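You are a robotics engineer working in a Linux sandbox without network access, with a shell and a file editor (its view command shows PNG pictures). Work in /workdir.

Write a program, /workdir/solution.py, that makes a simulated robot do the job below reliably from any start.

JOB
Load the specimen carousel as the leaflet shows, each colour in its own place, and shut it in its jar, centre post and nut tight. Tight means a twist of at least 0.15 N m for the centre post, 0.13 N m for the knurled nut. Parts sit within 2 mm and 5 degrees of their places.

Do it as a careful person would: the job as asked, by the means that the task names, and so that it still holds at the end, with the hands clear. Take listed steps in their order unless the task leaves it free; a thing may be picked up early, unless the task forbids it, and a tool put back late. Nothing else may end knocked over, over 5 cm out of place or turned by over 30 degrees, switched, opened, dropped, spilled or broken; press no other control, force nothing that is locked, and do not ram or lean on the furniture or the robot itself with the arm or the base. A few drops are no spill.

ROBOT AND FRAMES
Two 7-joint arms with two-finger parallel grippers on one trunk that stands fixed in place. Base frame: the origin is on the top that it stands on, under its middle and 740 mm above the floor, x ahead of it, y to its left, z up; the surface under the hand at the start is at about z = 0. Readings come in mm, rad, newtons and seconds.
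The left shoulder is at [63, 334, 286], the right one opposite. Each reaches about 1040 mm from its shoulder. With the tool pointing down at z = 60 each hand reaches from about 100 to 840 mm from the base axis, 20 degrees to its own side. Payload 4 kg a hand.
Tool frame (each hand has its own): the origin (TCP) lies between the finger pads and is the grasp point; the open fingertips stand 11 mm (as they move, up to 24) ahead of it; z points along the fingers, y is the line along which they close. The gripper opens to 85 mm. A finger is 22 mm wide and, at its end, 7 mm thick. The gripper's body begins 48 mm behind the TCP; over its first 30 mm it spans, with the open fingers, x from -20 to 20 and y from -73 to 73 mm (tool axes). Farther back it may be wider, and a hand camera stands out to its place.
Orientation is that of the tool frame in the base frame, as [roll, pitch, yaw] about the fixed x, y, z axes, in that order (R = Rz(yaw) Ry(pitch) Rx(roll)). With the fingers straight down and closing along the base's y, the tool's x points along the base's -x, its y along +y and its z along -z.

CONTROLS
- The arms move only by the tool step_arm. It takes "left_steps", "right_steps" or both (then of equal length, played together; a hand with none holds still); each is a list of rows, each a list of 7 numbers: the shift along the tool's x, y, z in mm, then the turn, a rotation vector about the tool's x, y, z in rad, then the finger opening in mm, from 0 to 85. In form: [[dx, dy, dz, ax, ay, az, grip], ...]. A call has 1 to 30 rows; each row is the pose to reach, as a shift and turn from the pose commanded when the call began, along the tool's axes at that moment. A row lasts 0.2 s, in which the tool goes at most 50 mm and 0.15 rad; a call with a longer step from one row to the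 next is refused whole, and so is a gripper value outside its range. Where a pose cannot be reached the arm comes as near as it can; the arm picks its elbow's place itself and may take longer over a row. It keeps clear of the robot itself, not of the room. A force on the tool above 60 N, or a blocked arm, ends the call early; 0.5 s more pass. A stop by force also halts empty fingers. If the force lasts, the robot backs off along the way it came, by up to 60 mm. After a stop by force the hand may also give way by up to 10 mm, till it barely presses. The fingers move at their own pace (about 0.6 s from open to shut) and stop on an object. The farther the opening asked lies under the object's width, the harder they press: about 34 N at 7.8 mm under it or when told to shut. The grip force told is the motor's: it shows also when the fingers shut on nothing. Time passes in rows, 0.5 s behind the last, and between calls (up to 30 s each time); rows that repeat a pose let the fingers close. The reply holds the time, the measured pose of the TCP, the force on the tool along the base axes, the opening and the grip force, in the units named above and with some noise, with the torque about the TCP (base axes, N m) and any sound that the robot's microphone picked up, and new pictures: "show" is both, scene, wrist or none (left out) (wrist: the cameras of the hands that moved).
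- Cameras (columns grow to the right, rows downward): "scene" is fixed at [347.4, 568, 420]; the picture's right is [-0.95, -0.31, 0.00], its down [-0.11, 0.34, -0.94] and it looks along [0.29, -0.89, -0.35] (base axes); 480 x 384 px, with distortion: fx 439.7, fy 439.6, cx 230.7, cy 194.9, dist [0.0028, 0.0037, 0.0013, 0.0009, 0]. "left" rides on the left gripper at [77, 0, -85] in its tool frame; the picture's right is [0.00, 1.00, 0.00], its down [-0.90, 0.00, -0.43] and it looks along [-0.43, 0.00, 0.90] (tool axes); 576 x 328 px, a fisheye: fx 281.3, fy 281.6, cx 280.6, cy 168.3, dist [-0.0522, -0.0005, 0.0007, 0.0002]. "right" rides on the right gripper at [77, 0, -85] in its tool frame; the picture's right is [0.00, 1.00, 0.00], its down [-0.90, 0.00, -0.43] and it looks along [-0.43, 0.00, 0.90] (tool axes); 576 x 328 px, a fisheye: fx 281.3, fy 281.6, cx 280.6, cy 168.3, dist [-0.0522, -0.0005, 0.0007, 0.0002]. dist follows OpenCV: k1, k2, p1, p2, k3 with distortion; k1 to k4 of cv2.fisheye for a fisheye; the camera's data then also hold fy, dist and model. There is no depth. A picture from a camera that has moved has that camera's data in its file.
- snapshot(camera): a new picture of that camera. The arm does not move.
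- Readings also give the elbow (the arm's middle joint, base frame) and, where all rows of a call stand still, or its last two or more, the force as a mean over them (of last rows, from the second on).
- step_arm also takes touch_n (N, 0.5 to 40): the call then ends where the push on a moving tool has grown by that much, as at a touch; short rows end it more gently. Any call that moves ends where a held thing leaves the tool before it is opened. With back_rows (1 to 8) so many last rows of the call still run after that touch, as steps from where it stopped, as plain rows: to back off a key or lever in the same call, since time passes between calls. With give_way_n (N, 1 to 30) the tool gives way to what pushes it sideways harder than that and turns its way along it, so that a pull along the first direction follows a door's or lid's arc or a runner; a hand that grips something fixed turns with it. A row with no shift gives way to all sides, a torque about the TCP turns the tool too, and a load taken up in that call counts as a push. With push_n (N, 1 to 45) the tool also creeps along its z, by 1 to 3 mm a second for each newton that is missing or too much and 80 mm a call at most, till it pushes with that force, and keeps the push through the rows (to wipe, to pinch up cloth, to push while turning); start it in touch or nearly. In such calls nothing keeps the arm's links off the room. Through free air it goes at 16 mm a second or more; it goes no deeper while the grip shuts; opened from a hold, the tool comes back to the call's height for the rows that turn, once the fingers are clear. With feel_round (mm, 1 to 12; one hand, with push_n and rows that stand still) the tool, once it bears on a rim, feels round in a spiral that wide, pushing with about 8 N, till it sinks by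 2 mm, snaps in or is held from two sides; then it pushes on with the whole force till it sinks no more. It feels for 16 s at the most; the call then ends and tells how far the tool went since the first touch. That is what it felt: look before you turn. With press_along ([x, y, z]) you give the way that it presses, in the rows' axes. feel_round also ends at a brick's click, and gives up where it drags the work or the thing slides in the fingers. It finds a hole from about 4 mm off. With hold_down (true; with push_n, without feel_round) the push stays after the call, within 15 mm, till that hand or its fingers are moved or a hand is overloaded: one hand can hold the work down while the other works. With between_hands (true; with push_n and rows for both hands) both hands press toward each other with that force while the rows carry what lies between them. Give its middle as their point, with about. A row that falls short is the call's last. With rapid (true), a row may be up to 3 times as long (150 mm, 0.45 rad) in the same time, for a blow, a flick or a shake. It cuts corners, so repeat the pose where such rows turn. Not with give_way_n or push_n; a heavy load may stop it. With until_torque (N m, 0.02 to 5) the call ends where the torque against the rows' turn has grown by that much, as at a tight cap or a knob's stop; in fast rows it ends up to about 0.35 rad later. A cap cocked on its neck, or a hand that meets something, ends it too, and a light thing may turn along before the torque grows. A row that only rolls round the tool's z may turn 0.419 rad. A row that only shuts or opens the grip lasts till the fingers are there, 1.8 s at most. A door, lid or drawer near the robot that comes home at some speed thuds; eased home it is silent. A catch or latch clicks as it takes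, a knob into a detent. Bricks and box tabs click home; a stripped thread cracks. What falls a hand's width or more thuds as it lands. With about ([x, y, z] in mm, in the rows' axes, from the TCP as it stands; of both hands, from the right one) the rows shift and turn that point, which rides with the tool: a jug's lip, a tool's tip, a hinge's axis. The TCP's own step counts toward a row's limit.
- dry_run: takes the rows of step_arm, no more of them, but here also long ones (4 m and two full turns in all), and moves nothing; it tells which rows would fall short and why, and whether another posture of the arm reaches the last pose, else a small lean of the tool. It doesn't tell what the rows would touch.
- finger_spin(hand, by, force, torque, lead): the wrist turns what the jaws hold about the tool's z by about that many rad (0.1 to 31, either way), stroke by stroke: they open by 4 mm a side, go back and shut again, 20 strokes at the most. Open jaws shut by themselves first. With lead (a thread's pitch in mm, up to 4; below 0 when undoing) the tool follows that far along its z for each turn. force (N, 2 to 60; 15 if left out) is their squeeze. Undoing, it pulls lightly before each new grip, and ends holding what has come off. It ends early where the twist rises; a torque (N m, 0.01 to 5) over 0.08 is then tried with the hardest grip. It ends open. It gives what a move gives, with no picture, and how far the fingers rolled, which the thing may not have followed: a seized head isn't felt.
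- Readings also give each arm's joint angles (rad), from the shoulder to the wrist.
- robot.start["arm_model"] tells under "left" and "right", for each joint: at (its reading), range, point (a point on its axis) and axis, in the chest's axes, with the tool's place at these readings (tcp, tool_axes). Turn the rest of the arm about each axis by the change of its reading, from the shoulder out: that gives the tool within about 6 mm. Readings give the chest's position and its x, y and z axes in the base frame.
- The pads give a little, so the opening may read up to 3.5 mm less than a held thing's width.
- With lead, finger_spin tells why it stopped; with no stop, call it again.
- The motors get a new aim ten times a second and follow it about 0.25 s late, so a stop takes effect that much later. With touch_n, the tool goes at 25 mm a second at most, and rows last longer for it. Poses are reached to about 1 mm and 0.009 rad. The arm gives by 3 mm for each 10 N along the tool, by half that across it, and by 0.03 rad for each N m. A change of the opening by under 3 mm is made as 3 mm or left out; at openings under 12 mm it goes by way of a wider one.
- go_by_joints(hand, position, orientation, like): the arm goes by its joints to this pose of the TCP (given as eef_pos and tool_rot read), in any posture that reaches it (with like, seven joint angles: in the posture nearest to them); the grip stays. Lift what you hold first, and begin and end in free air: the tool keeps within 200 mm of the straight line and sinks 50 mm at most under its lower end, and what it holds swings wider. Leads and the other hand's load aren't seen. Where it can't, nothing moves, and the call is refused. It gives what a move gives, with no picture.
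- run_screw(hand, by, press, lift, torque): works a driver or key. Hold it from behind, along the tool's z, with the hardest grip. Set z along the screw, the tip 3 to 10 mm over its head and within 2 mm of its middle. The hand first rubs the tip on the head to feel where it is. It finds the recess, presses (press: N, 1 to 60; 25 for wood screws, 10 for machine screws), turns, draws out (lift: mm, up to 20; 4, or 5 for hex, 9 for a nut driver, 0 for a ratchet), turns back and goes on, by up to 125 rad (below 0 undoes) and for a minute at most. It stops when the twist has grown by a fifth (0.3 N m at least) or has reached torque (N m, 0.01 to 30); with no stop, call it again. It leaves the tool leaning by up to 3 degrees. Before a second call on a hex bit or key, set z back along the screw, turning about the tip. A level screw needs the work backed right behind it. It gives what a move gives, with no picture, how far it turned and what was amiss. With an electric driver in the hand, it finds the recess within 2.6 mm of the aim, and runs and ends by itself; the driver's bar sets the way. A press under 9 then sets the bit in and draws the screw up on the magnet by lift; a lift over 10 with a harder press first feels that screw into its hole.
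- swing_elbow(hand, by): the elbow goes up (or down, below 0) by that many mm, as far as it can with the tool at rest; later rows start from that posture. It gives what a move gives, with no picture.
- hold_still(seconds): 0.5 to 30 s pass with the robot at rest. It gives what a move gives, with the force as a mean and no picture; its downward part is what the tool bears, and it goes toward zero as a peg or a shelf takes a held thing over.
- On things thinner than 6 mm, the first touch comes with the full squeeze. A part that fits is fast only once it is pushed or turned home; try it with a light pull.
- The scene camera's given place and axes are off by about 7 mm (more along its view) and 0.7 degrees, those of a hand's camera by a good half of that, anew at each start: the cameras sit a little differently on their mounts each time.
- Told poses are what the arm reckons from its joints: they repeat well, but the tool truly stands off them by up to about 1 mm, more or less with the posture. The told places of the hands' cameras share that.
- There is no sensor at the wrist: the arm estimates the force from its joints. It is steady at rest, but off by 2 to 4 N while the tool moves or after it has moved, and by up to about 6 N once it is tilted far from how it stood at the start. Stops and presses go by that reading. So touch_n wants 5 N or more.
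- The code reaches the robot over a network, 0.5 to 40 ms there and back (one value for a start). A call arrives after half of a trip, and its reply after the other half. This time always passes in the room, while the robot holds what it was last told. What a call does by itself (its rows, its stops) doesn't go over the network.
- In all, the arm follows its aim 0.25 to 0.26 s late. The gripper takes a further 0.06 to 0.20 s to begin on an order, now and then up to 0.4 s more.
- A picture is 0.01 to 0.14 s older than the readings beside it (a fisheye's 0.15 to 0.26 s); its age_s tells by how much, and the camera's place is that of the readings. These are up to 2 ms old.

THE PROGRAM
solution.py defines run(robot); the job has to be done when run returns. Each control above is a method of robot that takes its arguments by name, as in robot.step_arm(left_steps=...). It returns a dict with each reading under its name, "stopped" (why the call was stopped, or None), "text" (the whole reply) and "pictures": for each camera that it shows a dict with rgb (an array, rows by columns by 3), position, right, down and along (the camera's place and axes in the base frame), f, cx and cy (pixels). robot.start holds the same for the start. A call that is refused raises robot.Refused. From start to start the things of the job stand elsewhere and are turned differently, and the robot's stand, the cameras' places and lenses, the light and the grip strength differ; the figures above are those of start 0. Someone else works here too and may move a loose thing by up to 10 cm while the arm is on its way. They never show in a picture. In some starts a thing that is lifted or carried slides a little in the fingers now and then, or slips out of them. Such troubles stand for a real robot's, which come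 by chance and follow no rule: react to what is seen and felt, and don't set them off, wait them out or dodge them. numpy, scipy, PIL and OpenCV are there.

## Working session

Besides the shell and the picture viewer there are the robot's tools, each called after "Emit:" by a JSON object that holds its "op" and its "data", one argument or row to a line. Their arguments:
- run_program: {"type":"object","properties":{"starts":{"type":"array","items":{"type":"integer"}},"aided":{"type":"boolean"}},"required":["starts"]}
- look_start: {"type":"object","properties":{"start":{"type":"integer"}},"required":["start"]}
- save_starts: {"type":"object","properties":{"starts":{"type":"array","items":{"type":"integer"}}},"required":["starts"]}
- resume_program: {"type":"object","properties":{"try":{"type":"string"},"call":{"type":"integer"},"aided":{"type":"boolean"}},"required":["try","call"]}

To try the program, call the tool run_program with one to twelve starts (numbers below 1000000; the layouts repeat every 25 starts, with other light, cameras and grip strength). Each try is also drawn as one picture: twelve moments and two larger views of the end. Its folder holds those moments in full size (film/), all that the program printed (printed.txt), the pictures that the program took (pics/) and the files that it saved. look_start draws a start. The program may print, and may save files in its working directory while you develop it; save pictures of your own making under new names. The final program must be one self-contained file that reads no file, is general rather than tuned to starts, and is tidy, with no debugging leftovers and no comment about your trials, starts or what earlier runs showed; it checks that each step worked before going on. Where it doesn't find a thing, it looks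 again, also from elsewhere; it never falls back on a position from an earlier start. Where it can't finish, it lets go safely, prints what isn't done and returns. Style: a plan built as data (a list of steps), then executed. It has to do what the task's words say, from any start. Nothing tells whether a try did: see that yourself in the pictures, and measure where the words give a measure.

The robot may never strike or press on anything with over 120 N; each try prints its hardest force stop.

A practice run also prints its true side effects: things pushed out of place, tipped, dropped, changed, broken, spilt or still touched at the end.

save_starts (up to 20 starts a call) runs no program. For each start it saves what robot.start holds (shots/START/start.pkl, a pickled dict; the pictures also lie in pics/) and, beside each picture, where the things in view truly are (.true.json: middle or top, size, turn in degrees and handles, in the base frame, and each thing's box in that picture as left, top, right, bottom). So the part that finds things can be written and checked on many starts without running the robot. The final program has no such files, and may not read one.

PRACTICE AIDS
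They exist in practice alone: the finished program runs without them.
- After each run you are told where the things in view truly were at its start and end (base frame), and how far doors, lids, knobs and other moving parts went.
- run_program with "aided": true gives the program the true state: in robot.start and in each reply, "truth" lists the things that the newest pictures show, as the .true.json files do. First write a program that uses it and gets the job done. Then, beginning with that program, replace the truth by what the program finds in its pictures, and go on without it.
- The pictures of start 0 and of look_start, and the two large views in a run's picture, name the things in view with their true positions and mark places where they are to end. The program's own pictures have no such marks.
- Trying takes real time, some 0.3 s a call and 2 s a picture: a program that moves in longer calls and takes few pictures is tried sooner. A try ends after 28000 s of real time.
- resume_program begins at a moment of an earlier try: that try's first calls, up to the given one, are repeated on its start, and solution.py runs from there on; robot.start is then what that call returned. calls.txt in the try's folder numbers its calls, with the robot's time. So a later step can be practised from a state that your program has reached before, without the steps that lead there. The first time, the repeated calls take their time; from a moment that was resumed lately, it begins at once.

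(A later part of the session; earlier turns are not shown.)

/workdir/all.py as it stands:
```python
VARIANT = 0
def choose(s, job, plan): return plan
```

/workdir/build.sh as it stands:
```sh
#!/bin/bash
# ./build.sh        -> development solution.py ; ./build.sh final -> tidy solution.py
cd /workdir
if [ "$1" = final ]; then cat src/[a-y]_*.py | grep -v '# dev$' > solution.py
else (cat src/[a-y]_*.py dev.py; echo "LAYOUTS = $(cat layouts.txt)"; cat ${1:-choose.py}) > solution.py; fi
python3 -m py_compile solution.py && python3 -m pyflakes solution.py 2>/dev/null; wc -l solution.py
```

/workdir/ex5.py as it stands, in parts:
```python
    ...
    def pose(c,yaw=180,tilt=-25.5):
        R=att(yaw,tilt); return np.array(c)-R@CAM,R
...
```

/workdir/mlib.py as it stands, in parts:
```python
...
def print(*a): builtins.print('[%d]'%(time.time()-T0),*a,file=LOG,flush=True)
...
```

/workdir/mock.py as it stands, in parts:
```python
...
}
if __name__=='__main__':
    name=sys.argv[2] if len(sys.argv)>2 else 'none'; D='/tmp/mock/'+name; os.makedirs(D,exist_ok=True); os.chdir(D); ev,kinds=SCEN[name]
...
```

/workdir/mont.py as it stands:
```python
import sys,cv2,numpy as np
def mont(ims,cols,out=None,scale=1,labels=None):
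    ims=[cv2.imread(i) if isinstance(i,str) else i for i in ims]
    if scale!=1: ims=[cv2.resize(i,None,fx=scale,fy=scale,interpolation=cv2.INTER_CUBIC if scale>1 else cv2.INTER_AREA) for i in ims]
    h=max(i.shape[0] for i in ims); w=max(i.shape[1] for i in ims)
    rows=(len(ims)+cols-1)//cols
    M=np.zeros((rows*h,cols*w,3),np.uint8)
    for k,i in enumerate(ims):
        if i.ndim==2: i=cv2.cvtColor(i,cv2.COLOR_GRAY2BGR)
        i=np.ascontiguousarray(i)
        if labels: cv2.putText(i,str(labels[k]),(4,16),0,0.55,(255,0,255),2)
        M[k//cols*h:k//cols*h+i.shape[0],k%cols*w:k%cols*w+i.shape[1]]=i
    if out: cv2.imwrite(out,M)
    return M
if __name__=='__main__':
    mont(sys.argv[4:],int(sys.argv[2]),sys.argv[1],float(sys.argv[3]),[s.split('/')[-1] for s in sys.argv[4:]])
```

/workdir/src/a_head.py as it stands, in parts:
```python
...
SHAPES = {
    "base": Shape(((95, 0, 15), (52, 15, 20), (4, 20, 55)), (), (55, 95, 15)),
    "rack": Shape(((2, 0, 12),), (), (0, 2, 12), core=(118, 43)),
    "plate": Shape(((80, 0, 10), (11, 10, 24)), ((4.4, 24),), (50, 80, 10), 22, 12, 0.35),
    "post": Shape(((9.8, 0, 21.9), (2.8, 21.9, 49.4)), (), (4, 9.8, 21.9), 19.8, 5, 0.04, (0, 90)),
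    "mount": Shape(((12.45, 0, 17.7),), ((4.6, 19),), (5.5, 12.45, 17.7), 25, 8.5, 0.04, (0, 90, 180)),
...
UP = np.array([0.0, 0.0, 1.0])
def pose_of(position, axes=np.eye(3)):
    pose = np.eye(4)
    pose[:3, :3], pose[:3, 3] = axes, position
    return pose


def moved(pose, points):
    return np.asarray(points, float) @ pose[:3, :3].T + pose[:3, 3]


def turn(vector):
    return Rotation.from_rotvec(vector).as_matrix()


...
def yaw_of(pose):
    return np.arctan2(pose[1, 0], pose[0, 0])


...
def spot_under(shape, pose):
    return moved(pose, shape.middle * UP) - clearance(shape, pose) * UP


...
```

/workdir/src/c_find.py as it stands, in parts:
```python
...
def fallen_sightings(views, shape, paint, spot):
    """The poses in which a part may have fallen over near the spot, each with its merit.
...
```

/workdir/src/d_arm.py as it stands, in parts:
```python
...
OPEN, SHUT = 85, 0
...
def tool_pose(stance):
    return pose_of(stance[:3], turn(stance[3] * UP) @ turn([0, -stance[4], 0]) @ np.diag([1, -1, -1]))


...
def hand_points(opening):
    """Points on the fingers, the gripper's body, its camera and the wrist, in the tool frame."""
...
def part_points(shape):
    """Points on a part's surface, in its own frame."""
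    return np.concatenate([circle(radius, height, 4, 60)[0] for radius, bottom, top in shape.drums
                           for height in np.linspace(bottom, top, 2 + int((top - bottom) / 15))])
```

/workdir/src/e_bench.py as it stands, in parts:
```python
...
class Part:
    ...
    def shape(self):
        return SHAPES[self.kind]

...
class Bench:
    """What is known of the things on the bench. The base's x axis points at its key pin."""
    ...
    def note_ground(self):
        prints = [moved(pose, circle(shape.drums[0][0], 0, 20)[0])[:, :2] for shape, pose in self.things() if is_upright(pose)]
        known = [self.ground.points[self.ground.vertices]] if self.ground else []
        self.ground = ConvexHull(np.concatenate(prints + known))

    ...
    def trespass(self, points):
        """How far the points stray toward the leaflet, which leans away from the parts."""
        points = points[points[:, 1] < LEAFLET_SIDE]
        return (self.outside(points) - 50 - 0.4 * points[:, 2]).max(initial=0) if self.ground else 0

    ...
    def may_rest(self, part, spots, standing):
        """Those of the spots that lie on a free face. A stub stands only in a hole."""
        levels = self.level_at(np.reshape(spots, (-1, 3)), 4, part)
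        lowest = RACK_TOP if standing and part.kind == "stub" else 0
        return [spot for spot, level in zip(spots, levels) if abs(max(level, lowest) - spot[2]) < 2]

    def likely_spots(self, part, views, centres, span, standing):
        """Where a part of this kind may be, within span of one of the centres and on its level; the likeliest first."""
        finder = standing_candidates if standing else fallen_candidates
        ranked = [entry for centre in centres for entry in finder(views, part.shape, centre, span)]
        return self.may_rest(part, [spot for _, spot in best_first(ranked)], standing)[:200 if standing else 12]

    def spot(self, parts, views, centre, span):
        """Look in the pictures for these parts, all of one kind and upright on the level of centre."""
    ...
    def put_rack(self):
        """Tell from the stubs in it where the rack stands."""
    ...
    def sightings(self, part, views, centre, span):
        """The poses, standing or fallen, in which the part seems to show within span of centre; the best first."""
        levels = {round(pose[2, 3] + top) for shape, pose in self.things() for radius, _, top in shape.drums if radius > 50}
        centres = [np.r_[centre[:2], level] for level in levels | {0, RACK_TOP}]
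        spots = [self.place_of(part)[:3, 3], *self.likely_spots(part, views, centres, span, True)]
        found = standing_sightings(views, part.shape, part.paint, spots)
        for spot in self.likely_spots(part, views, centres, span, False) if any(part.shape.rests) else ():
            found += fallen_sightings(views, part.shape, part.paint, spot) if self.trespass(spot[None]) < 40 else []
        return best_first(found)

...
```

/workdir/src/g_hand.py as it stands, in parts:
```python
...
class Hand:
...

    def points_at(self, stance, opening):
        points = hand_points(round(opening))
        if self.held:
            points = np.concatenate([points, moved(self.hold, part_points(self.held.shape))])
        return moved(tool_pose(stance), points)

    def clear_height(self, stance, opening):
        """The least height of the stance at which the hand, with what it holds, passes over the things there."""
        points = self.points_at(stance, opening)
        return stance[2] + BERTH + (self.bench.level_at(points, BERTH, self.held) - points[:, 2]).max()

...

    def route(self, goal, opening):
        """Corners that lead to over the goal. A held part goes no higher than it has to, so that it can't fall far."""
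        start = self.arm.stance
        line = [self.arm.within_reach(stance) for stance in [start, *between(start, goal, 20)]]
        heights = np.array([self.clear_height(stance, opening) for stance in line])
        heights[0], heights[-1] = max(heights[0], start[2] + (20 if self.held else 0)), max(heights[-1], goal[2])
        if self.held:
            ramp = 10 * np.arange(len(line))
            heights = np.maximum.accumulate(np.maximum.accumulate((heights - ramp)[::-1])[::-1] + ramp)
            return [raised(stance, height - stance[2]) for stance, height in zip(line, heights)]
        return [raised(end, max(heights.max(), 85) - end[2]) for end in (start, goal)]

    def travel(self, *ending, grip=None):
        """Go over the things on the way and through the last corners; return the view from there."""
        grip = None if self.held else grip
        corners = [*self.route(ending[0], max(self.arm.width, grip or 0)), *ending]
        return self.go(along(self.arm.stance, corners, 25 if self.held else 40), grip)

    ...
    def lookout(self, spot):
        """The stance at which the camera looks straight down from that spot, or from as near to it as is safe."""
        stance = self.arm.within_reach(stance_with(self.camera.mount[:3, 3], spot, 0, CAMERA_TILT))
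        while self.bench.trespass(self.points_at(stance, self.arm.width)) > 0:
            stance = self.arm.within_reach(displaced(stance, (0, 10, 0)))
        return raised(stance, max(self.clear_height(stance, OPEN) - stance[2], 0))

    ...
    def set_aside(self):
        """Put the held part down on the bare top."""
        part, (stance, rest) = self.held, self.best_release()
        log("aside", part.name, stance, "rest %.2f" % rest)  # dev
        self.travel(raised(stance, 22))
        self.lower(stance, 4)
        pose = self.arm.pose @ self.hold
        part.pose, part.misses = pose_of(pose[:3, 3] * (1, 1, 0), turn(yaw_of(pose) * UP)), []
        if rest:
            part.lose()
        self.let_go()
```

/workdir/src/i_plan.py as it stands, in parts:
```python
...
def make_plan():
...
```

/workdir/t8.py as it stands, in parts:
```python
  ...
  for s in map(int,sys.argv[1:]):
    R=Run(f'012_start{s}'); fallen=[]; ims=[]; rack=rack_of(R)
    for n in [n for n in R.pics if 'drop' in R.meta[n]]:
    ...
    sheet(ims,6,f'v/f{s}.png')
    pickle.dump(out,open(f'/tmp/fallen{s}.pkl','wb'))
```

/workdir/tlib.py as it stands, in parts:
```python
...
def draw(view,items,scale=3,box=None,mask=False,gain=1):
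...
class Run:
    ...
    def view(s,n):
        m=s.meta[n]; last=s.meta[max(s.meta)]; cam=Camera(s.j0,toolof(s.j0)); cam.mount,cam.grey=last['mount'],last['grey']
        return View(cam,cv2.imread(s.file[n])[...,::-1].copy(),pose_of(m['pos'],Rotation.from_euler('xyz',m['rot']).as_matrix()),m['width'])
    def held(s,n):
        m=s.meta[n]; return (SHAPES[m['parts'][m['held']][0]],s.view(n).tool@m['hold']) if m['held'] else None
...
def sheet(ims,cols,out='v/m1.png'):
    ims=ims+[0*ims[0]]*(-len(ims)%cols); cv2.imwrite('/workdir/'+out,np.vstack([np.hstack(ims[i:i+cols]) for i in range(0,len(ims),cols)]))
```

```bash
cd /workdir; python3 - <<'EOF'
def sub(f,*pairs):
    s=open(f).read()
    for a,b in pairs:
        assert s.count(a)==1,(f,a,s.count(a)); s=s.replace(a,b)
    open(f,'w').write(s)
open('sub.py','w').write('''def sub(f,*pairs):
    f='/workdir/'+f; s=open(f).read()
    for a,b in pairs:
        assert s.count(a)==1,(f,a,s.count(a)); s=s.replace(a,b)
    open(f,'w').write(s)
''')
sub('src/e_bench.py',("abs(max(level, lowest) - spot[2]) < 2]","abs(max(level, lowest) - spot[2]) < 0.1]"),
("levels = {round(pose[2, 3] + top) for shape","levels = {pose[2, 3] + top for shape"),
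("""        for spot in self.likely_spots(part, views, centres, span, False) if any(part.shape.rests) else ():
            found += fallen_sightings(views, part.shape, part.paint, spot) if self.trespass(spot[None]) < 40 else []
""","""        if any(part.shape.rests):
            spots = self.may_rest(part, centres, False) + self.likely_spots(part, views, centres, span, False)
            found += [sighting for spot in spots if self.trespass(spot[None]) < 40
                      for sighting in fallen_sightings(views, part.shape, part.paint, spot)]
"""))
sub('src/g_hand.py',("""    def points_at(self, stance, opening):
        points = hand_points(round(opening))
        if self.held:
            points = np.concatenate([points, moved(self.hold, part_points(self.held.shape))])
        return moved(tool_pose(stance), points)

    def clear_height(self, stance, opening):""","""    def points_at(self, stance, openings):
        load = [moved(self.hold, part_points(self.held.shape))] if self.held else []
        return moved(tool_pose(stance), np.concatenate([hand_points(round(opening)) for opening in openings] + load))

    def clear_height(self, stance, openings):"""),
("points = self.points_at(stance, opening)\n","points = self.points_at(stance, openings)\n"),
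("def route(self, goal, opening):","def route(self, goal, openings):"),
("self.clear_height(stance, opening) for","self.clear_height(stance, openings) for"),
("self.route(ending[0], max(self.arm.width, grip or 0))","self.route(ending[0], {self.arm.width, grip or self.arm.width})"),
("self.points_at(stance, self.arm.width)","self.points_at(stance, [OPEN])"),
("self.clear_height(stance, OPEN)","self.clear_height(stance, [SHUT, OPEN])"),
("""        part.pose, part.misses = pose_of(pose[:3, 3] * (1, 1, 0), turn(yaw_of(pose) * UP)), []
""","""        part.pose, part.misses = pose_of(moved(pose, part.shape.middle * UP) * (1, 1, 0), turn(yaw_of(pose) * UP)), []
"""))
EOF
./build.sh all.py
cat > t9.py <<'EOF'
from tlib import *
import sys
def bench_at(R,n):
    m=R.meta[n]; parts=[Part(k,kind,paint,pose_of([0,0,-500]),seat is not None,None if p is None else p.copy()) for k,(kind,paint,p,seat) in m['parts'].items()]
    plan={st.arguments[0].name:st.arguments[0].seat for st in make_plan() if st.arguments}
    for p in parts: p.seat=plan[p.name]
    B=Bench(parts); B.base.pose=m['base']
    first=R.meta[min(k for k in R.meta if R.meta[k]['parts']['lid'][2] is not None)]
    B0=Bench([Part(k,kind,paint,pose=p) for k,(kind,paint,p,seat) in first['parts'].items()]); B0.base.pose=first['base']; B0.note_ground(); B.ground=B0.ground
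    try: B0.put_rack()
    except Trouble as t: print(t)
    B.rack=B0.rack; return B
if __name__=='__main__':
  log=lambda *a:0
  for s in map(int,sys.argv[1:]):
    R=Run(f'012_start{s}'); old=pickle.load(open(f'/tmp/fallen{s}.pkl','rb')); extra=[]
    for n in [n for n in R.pics if 'drop' in R.meta[n]]:
        name,at=R.meta[n]['drop']; B=bench_at(R,n); part=next(p for p in B.parts if p.name==name); part.pose=None; B.parts+=extra; t0=time.time()
        F=B.sightings(part,[R.view(n-1),R.view(n)],at,200); sh=part.shape; o=spot_under(sh,old[s,n]); seen=[]
        for q,p in F:
            if all(np.linalg.norm((spot_under(sh,p)-x[1])[:2])>15 for x in seen): seen.append((q,spot_under(sh,p),p))
        print(s,name,'| '.join('%s%.2f %d@%d '%('*' if np.linalg.norm(x-o)<6 else '',q,np.degrees(np.arccos(np.clip(p[2,2],-1,1))),x[2]) for q,x,p in seen[:4]),'%.0fs'%(time.time()-t0),flush=True)
        extra.append(Part('x','collar','copper',pose=pose_of(o+(0,0,3))))
EOF
ls /tmp/fallen*.pkl; (python3 t9.py 13 14 16 > /tmp/o1.txt 2>&1 & python3 t9.py 15 17 > /tmp/o2.txt 2>&1; wait); cat /tmp/o1.txt /tmp/o2.txt
```

```text
1670 solution.py
/tmp/fallen13.pkl
/tmp/fallen14.pkl
/tmp/fallen15.pkl
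/tmp/fallen16.pkl
/tmp/fallen17.pkl
rack (511.6033630371094, -65.85640716552734) (49.01637268066406, 193.28111267089844) 42.365020751953125
13 yellow stub *0.60 180@0 | 0.39 180@30 | 0.34 180@30 | 0.32 180@30  5s
rack (511.6033630371094, -65.85640716552734) (49.01637268066406, 193.28111267089844) 42.365020751953125
13 black stub *0.80 180@0 | 0.73 97@0 | 0.53 96@12 | 0.50 97@11  5s
rack (511.6033630371094, -65.85640716552734) (49.01637268066406, 193.28111267089844) 42.365020751953125
13 orange stub *0.79 98@0 | 0.23 180@0 | 0.19 180@0 | 0.08 180@12  5s
rack (511.6033630371094, -65.85640716552734) (49.01637268066406, 193.28111267089844) 42.365020751953125
13 blue stub *0.67 47@0 | 0.39 180@30 | 0.28 180@30 | 0.27 180@30  4s
rack (511.6033630371094, -65.85640716552734) (49.01637268066406, 193.28111267089844) 42.365020751953125
13 white stub 0.50 47@0 | 0.48 0@12 | 0.46 0@12 | 0.41 46@0  5s
rack (511.6033630371094, -65.85640716552734) (49.01637268066406, 193.28111267089844) 42.365020751953125
13 red stub *0.75 97@0 | 0.45 180@12 | 0.42 180@0 | 0.38 0@12  5s
rack (511.6033630371094, -65.85640716552734) (49.01637268066406, 193.28111267089844) 42.365020751953125
13 teal stub 0.71 97@0 | 0.65 180@12 | 0.42 180@30 | 0.40 180@30  4s
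rack (511.6033630371094, -65.85640716552734) (49.01637268066406, 193.28111267089844) 42.365020751953125
13 pink stub *0.78 180@0 | 0.57 180@12 | 0.33 180@30 | 0.27 180@30  5s
rack (511.6033630371094, -65.85640716552734) (49.01637268066406, 193.28111267089844) 42.365020751953125
13 green stub 0.52 180@12 | 0.39 180@12 | 0.30 180@30 | 0.27 180@30  5s
rack (511.6033630371094, -65.85640716552734) (49.01637268066406, 193.28111267089844) 42.365020751953125
13 purple stub 0.50 180@30 | 0.45 180@30 | 0.36 180@30 | 0.34 180@30  5s
rack (482.8002624511719, -22.15338897705078) (48.908729553222656, 193.71914672851562) 43.07125473022461
14 yellow stub *0.69 46@0 | 0.34 180@30 | 0.30 180@30 | 0.23 180@30  5s
rack (482.8002624511719, -22.15338897705078) (48.908729553222656, 193.71914672851562) 43.07125473022461
14 black stub 0.52 180@0 | 0.46 0@12 | 0.43 96@12 | 0.39 97@30  5s
rack (482.8002624511719, -22.15338897705078) (48.908729553222656, 193.71914672851562) 43.07125473022461
14 orange stub *0.70 180@0 | 0.67 0@12 | 0.21 180@0 | 0.05 47@0  5s
rack (482.8002624511719, -22.15338897705078) (48.908729553222656, 193.71914672851562) 43.07125473022461
14 blue stub *0.71 180@0 | 0.39 180@30 | 0.25 180@30 | 0.18 180@0  4s
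rack (482.8002624511719, -22.15338897705078) (48.908729553222656, 193.71914672851562) 43.07125473022461
14 white stub 0.67 47@0 | 0.46 0@12 | 0.41 97@15 | 0.38 47@30  5s
rack (482.8002624511719, -22.15338897705078) (48.908729553222656, 193.71914672851562) 43.07125473022461
14 red stub *0.59 180@0 | 0.31 180@0 | 0.31 180@30 | 0.20 180@30  4s
rack (482.8002624511719, -22.15338897705078) (48.908729553222656, 193.71914672851562) 43.07125473022461
14 teal stub *0.37 180@0 | 0.27 180@30 | 0.27 180@30 | 0.22 180@30  4s
rack (482.8002624511719, -22.15338897705078) (48.908729553222656, 193.71914672851562) 43.07125473022461
14 pink stub *0.76 45@11 | 0.26 180@30 | 0.23 180@30 | 0.16 180@0  4s
rack (482.8002624511719, -22.15338897705078) (48.908729553222656, 193.71914672851562) 43.07125473022461
14 green stub *0.68 97@0 | 0.34 180@30 | 0.33 180@30 | 0.32 0@12  4s
rack (482.8002624511719, -22.15338897705078) (48.908729553222656, 193.71914672851562) 43.07125473022461
14 purple stub *0.79 46@12 | 0.36 180@30 | 0.34 180@30 | 0.30 180@30  4s
rack (548.2538452148438, -60.08824920654297) (48.882423400878906, 192.67115783691406) 52.16463088989258
16 centre post *0.81 0@0 | 0.07 90@0 | 0.00 89@0 | 0.00 89@30  3s
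rack (548.2538452148438, -60.08824920654297) (48.882423400878906, 192.67115783691406) 52.16463088989258
16 black mount 0.56 90@0 | 0.43 90@14 | 0.38 0@0 | 0.22 90@0  2s
rack (548.2538452148438, -60.08824920654297) (48.882423400878906, 192.67115783691406) 52.16463088989258
16 red mount *0.83 89@0 | 0.00 90@30 | 0.00 89@0 | 0.00 90@0  3s
rack (548.2538452148438, -60.08824920654297) (48.882423400878906, 192.67115783691406) 52.16463088989258
16 green mount *0.84 0@30 | 0.00 89@52 | 0.00 90@0 | 0.00 90@15  3s
rack (548.2538452148438, -60.08824920654297) (48.882423400878906, 192.67115783691406) 52.16463088989258
16 black mount's collar *0.95 0@0 | 0.07 180@30 | 0.01 90@0 | 0.00 90@30  3s
rack (548.2538452148438, -60.08824920654297) (48.882423400878906, 192.67115783691406) 52.16463088989258
16 red mount's collar *0.96 0@0 | 0.01 90@0 | 0.00 90@30 | 0.00 90@0  3s
rack (548.2538452148438, -60.08824920654297) (48.882423400878906, 192.67115783691406) 52.16463088989258
16 green mount's collar 0.01 90@0 | 0.01 89@0 | 0.01 89@0 | 0.00 89@0  2s
rack (548.2538452148438, -60.08824920654297) (48.882423400878906, 192.67115783691406) 52.16463088989258
16 knurled nut 0.75 89@0 | *0.72 0@30 | 0.49 90@0 | 0.44 180@12  3s
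rack (459.58123779296875, -27.893775939941406) (49.50879669189453, 193.3458709716797) 25.51352882385254
15 yellow stub *0.48 97@0 | 0.47 0@12 | 0.33 180@30 | 0.07 180@30  5s
rack (459.58123779296875, -27.893775939941406) (49.50879669189453, 193.3458709716797) 25.51352882385254
15 black stub *0.66 95@12 | 0.41 0@12 | 0.32 97@11 | 0.26 46@12  5s
rack (459.58123779296875, -27.893775939941406) (49.50879669189453, 193.3458709716797) 25.51352882385254
15 orange stub *0.68 180@0 | 0.16 180@0 | 0.10 180@0 | 0.05 96@0  4s
rack (459.58123779296875, -27.893775939941406) (49.50879669189453, 193.3458709716797) 25.51352882385254
15 blue stub *0.62 180@0 | 0.41 180@30 | 0.29 180@30 | 0.29 180@0  4s
rack (459.58123779296875, -27.893775939941406) (49.50879669189453, 193.3458709716797) 25.51352882385254
15 red stub 0.50 180@0 | 0.44 0@12 | 0.41 180@30 | 0.40 180@30  5s
rack (459.58123779296875, -27.893775939941406) (49.50879669189453, 193.3458709716797) 25.51352882385254
15 teal stub *0.69 180@0 | 0.67 0@12 | 0.43 180@30 | 0.42 180@30  5s
rack (459.58123779296875, -27.893775939941406) (49.50879669189453, 193.3458709716797) 25.51352882385254
15 pink stub *0.59 180@0 | 0.38 180@30 | 0.33 180@0 | 0.23 180@30  4s
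rack (459.58123779296875, -27.893775939941406) (49.50879669189453, 193.3458709716797) 25.51352882385254
15 green stub *0.65 180@0 | 0.37 180@30 | 0.29 180@0 | 0.21 180@30  5s
rack (459.58123779296875, -27.893775939941406) (49.50879669189453, 193.3458709716797) 25.51352882385254
15 purple stub 0.66 97@0 | 0.41 180@30 | 0.27 180@30 | 0.27 180@0  5s
rack (512.90185546875, -48.95555877685547) (49.04486083984375, 192.99130249023438) 49.633670806884766
17 centre post *0.63 89@0 | 0.00 90@29 | 0.00 89@0 | 0.00 89@0  3s
rack (512.90185546875, -48.95555877685547) (49.04486083984375, 192.99130249023438) 49.633670806884766
17 black mount *0.82 0@0 | 0.28 90@29 | 0.24 0@0 | 0.05 90@51  3s
rack (512.90185546875, -48.95555877685547) (49.04486083984375, 192.99130249023438) 49.633670806884766
17 red mount *0.81 89@0 | 0.03 90@29 | 0.00 89@0 | 0.00 90@29  3s
rack (512.90185546875, -48.95555877685547) (49.04486083984375, 192.99130249023438) 49.633670806884766
17 green mount 0.00 90@51 | 0.00 90@51 | 0.00 89@52 | 0.00 89@52  3s
rack (512.90185546875, -48.95555877685547) (49.04486083984375, 192.99130249023438) 49.633670806884766
17 black mount's collar *0.85 180@0 | 0.29 90@0 | 0.15 92@29 | 0.00 89@0  4s
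rack (512.90185546875, -48.95555877685547) (49.04486083984375, 192.99130249023438) 49.633670806884766
17 red mount's collar *0.90 180@0 | 0.00 90@0 | 0.00 90@29 | 0.00 90@29  3s
rack (512.90185546875, -48.95555877685547) (49.04486083984375, 192.99130249023438) 49.633670806884766
17 green mount's collar *0.75 0@0 | 0.24 90@0 | 0.00 90@0 | 0.00 89@0  3s
rack (512.90185546875, -48.95555877685547) (49.04486083984375, 192.99130249023438) 49.633670806884766
17 knurled nut *0.66 0@29 | 0.66 89@0 | 0.26 89@0 | 0.22 89@29  3s
```

```bash
cd /workdir; cat > t10.py <<'EOF'
from t9 import *
import tlib; tlib.log=lambda *a:0
ims=[]
for s,name,idx in [(16,'knurled nut',0),(17,'knurled nut',1),(16,'black mount',0),(16,'black mount',1),(14,'orange stub',1),(15,'teal stub',1),(13,'black stub',1),(13,'black stub',2),(13,'teal stub',0),(13,'teal stub',1),(13,'pink stub',1),(13,'purple stub',0),(14,'white stub',0),(15,'purple stub',0),(14,'black stub',0),(15,'red stub',0),(13,'white stub',0),(13,'white stub',1)]:
    R=Run(f'012_start{s}'); old=pickle.load(open(f'/tmp/fallen{s}.pkl','rb')); D=[n for n in R.pics if 'drop' in R.meta[n]]; n=next(n for n in D if R.meta[n]['drop'][0]==name)
    at=R.meta[n]['drop'][1]; B=bench_at(R,n); part=next(p for p in B.parts if p.name==name); part.pose=None
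    B.parts+=[Part('x','collar','copper',pose=pose_of(spot_under(SHAPES[R.meta[k]['parts'][R.meta[k]['drop'][0]][0]],old[s,k])+(0,0,3))) for k in D if k<n]
    V=[R.view(n-1),R.view(n)]; F=B.sightings(part,V,at,200); sh=part.shape; seen=[]
    for q,p in F:
        if all(np.linalg.norm((spot_under(sh,p)-x[1])[:2])>15 for x in seen): seen.append((q,spot_under(sh,p),p))
    q,x,p=seen[idx]
    for v in V:
        im=draw(v,[(sh,p)],3,(None,None,36)); cv2.putText(im,'%d %s %.2f'%(s,name,q),(2,12),0,.42,(0,255,255),1); ims.append(im)
sheet(ims,6)
EOF
python3 t10.py > /dev/null
```

```text
(no output)
```

View /workdir/v/m1.png

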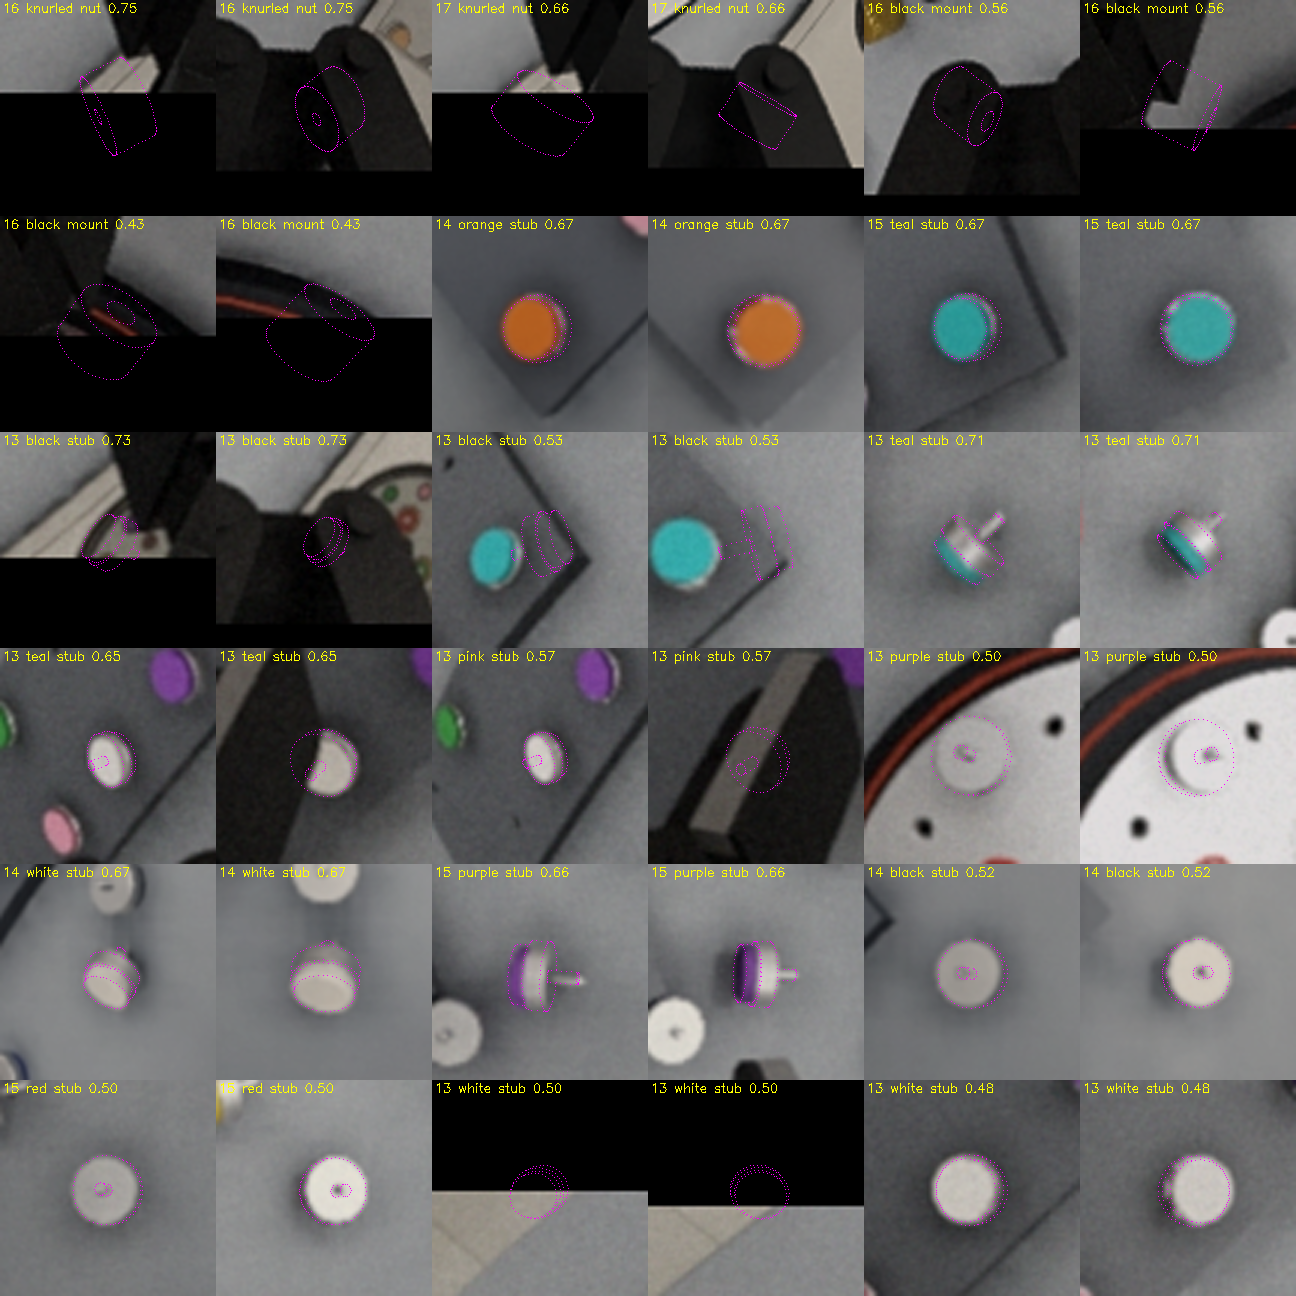

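```bash
cd /workdir; cat > t11.py <<'EOF'
from tlib import *
ims=[]; want=[(0,17),(25,31),(40,50),(80,90)]
for lo,hi in want:
    for d in sorted(glob.glob('runs/01[012]_*')):
        try: R=Run(d.split('/')[-1])
        except Exception: continue
        n=next((n for n in R.pics[8:] if lo<=R.meta[n]['width']<=hi and not R.meta[n]['held']),None)
        if n: ims.append(draw(R.view(n),[],1,mask=True,gain=2.2)); print(d,n,R.meta[n]['width']); break
sheet(ims,2)
EOF
python3 t11.py
```

```text
runs/010_start213 19 30.3
runs/010_start213 42 40.5
runs/010_start213 20 85.2
```

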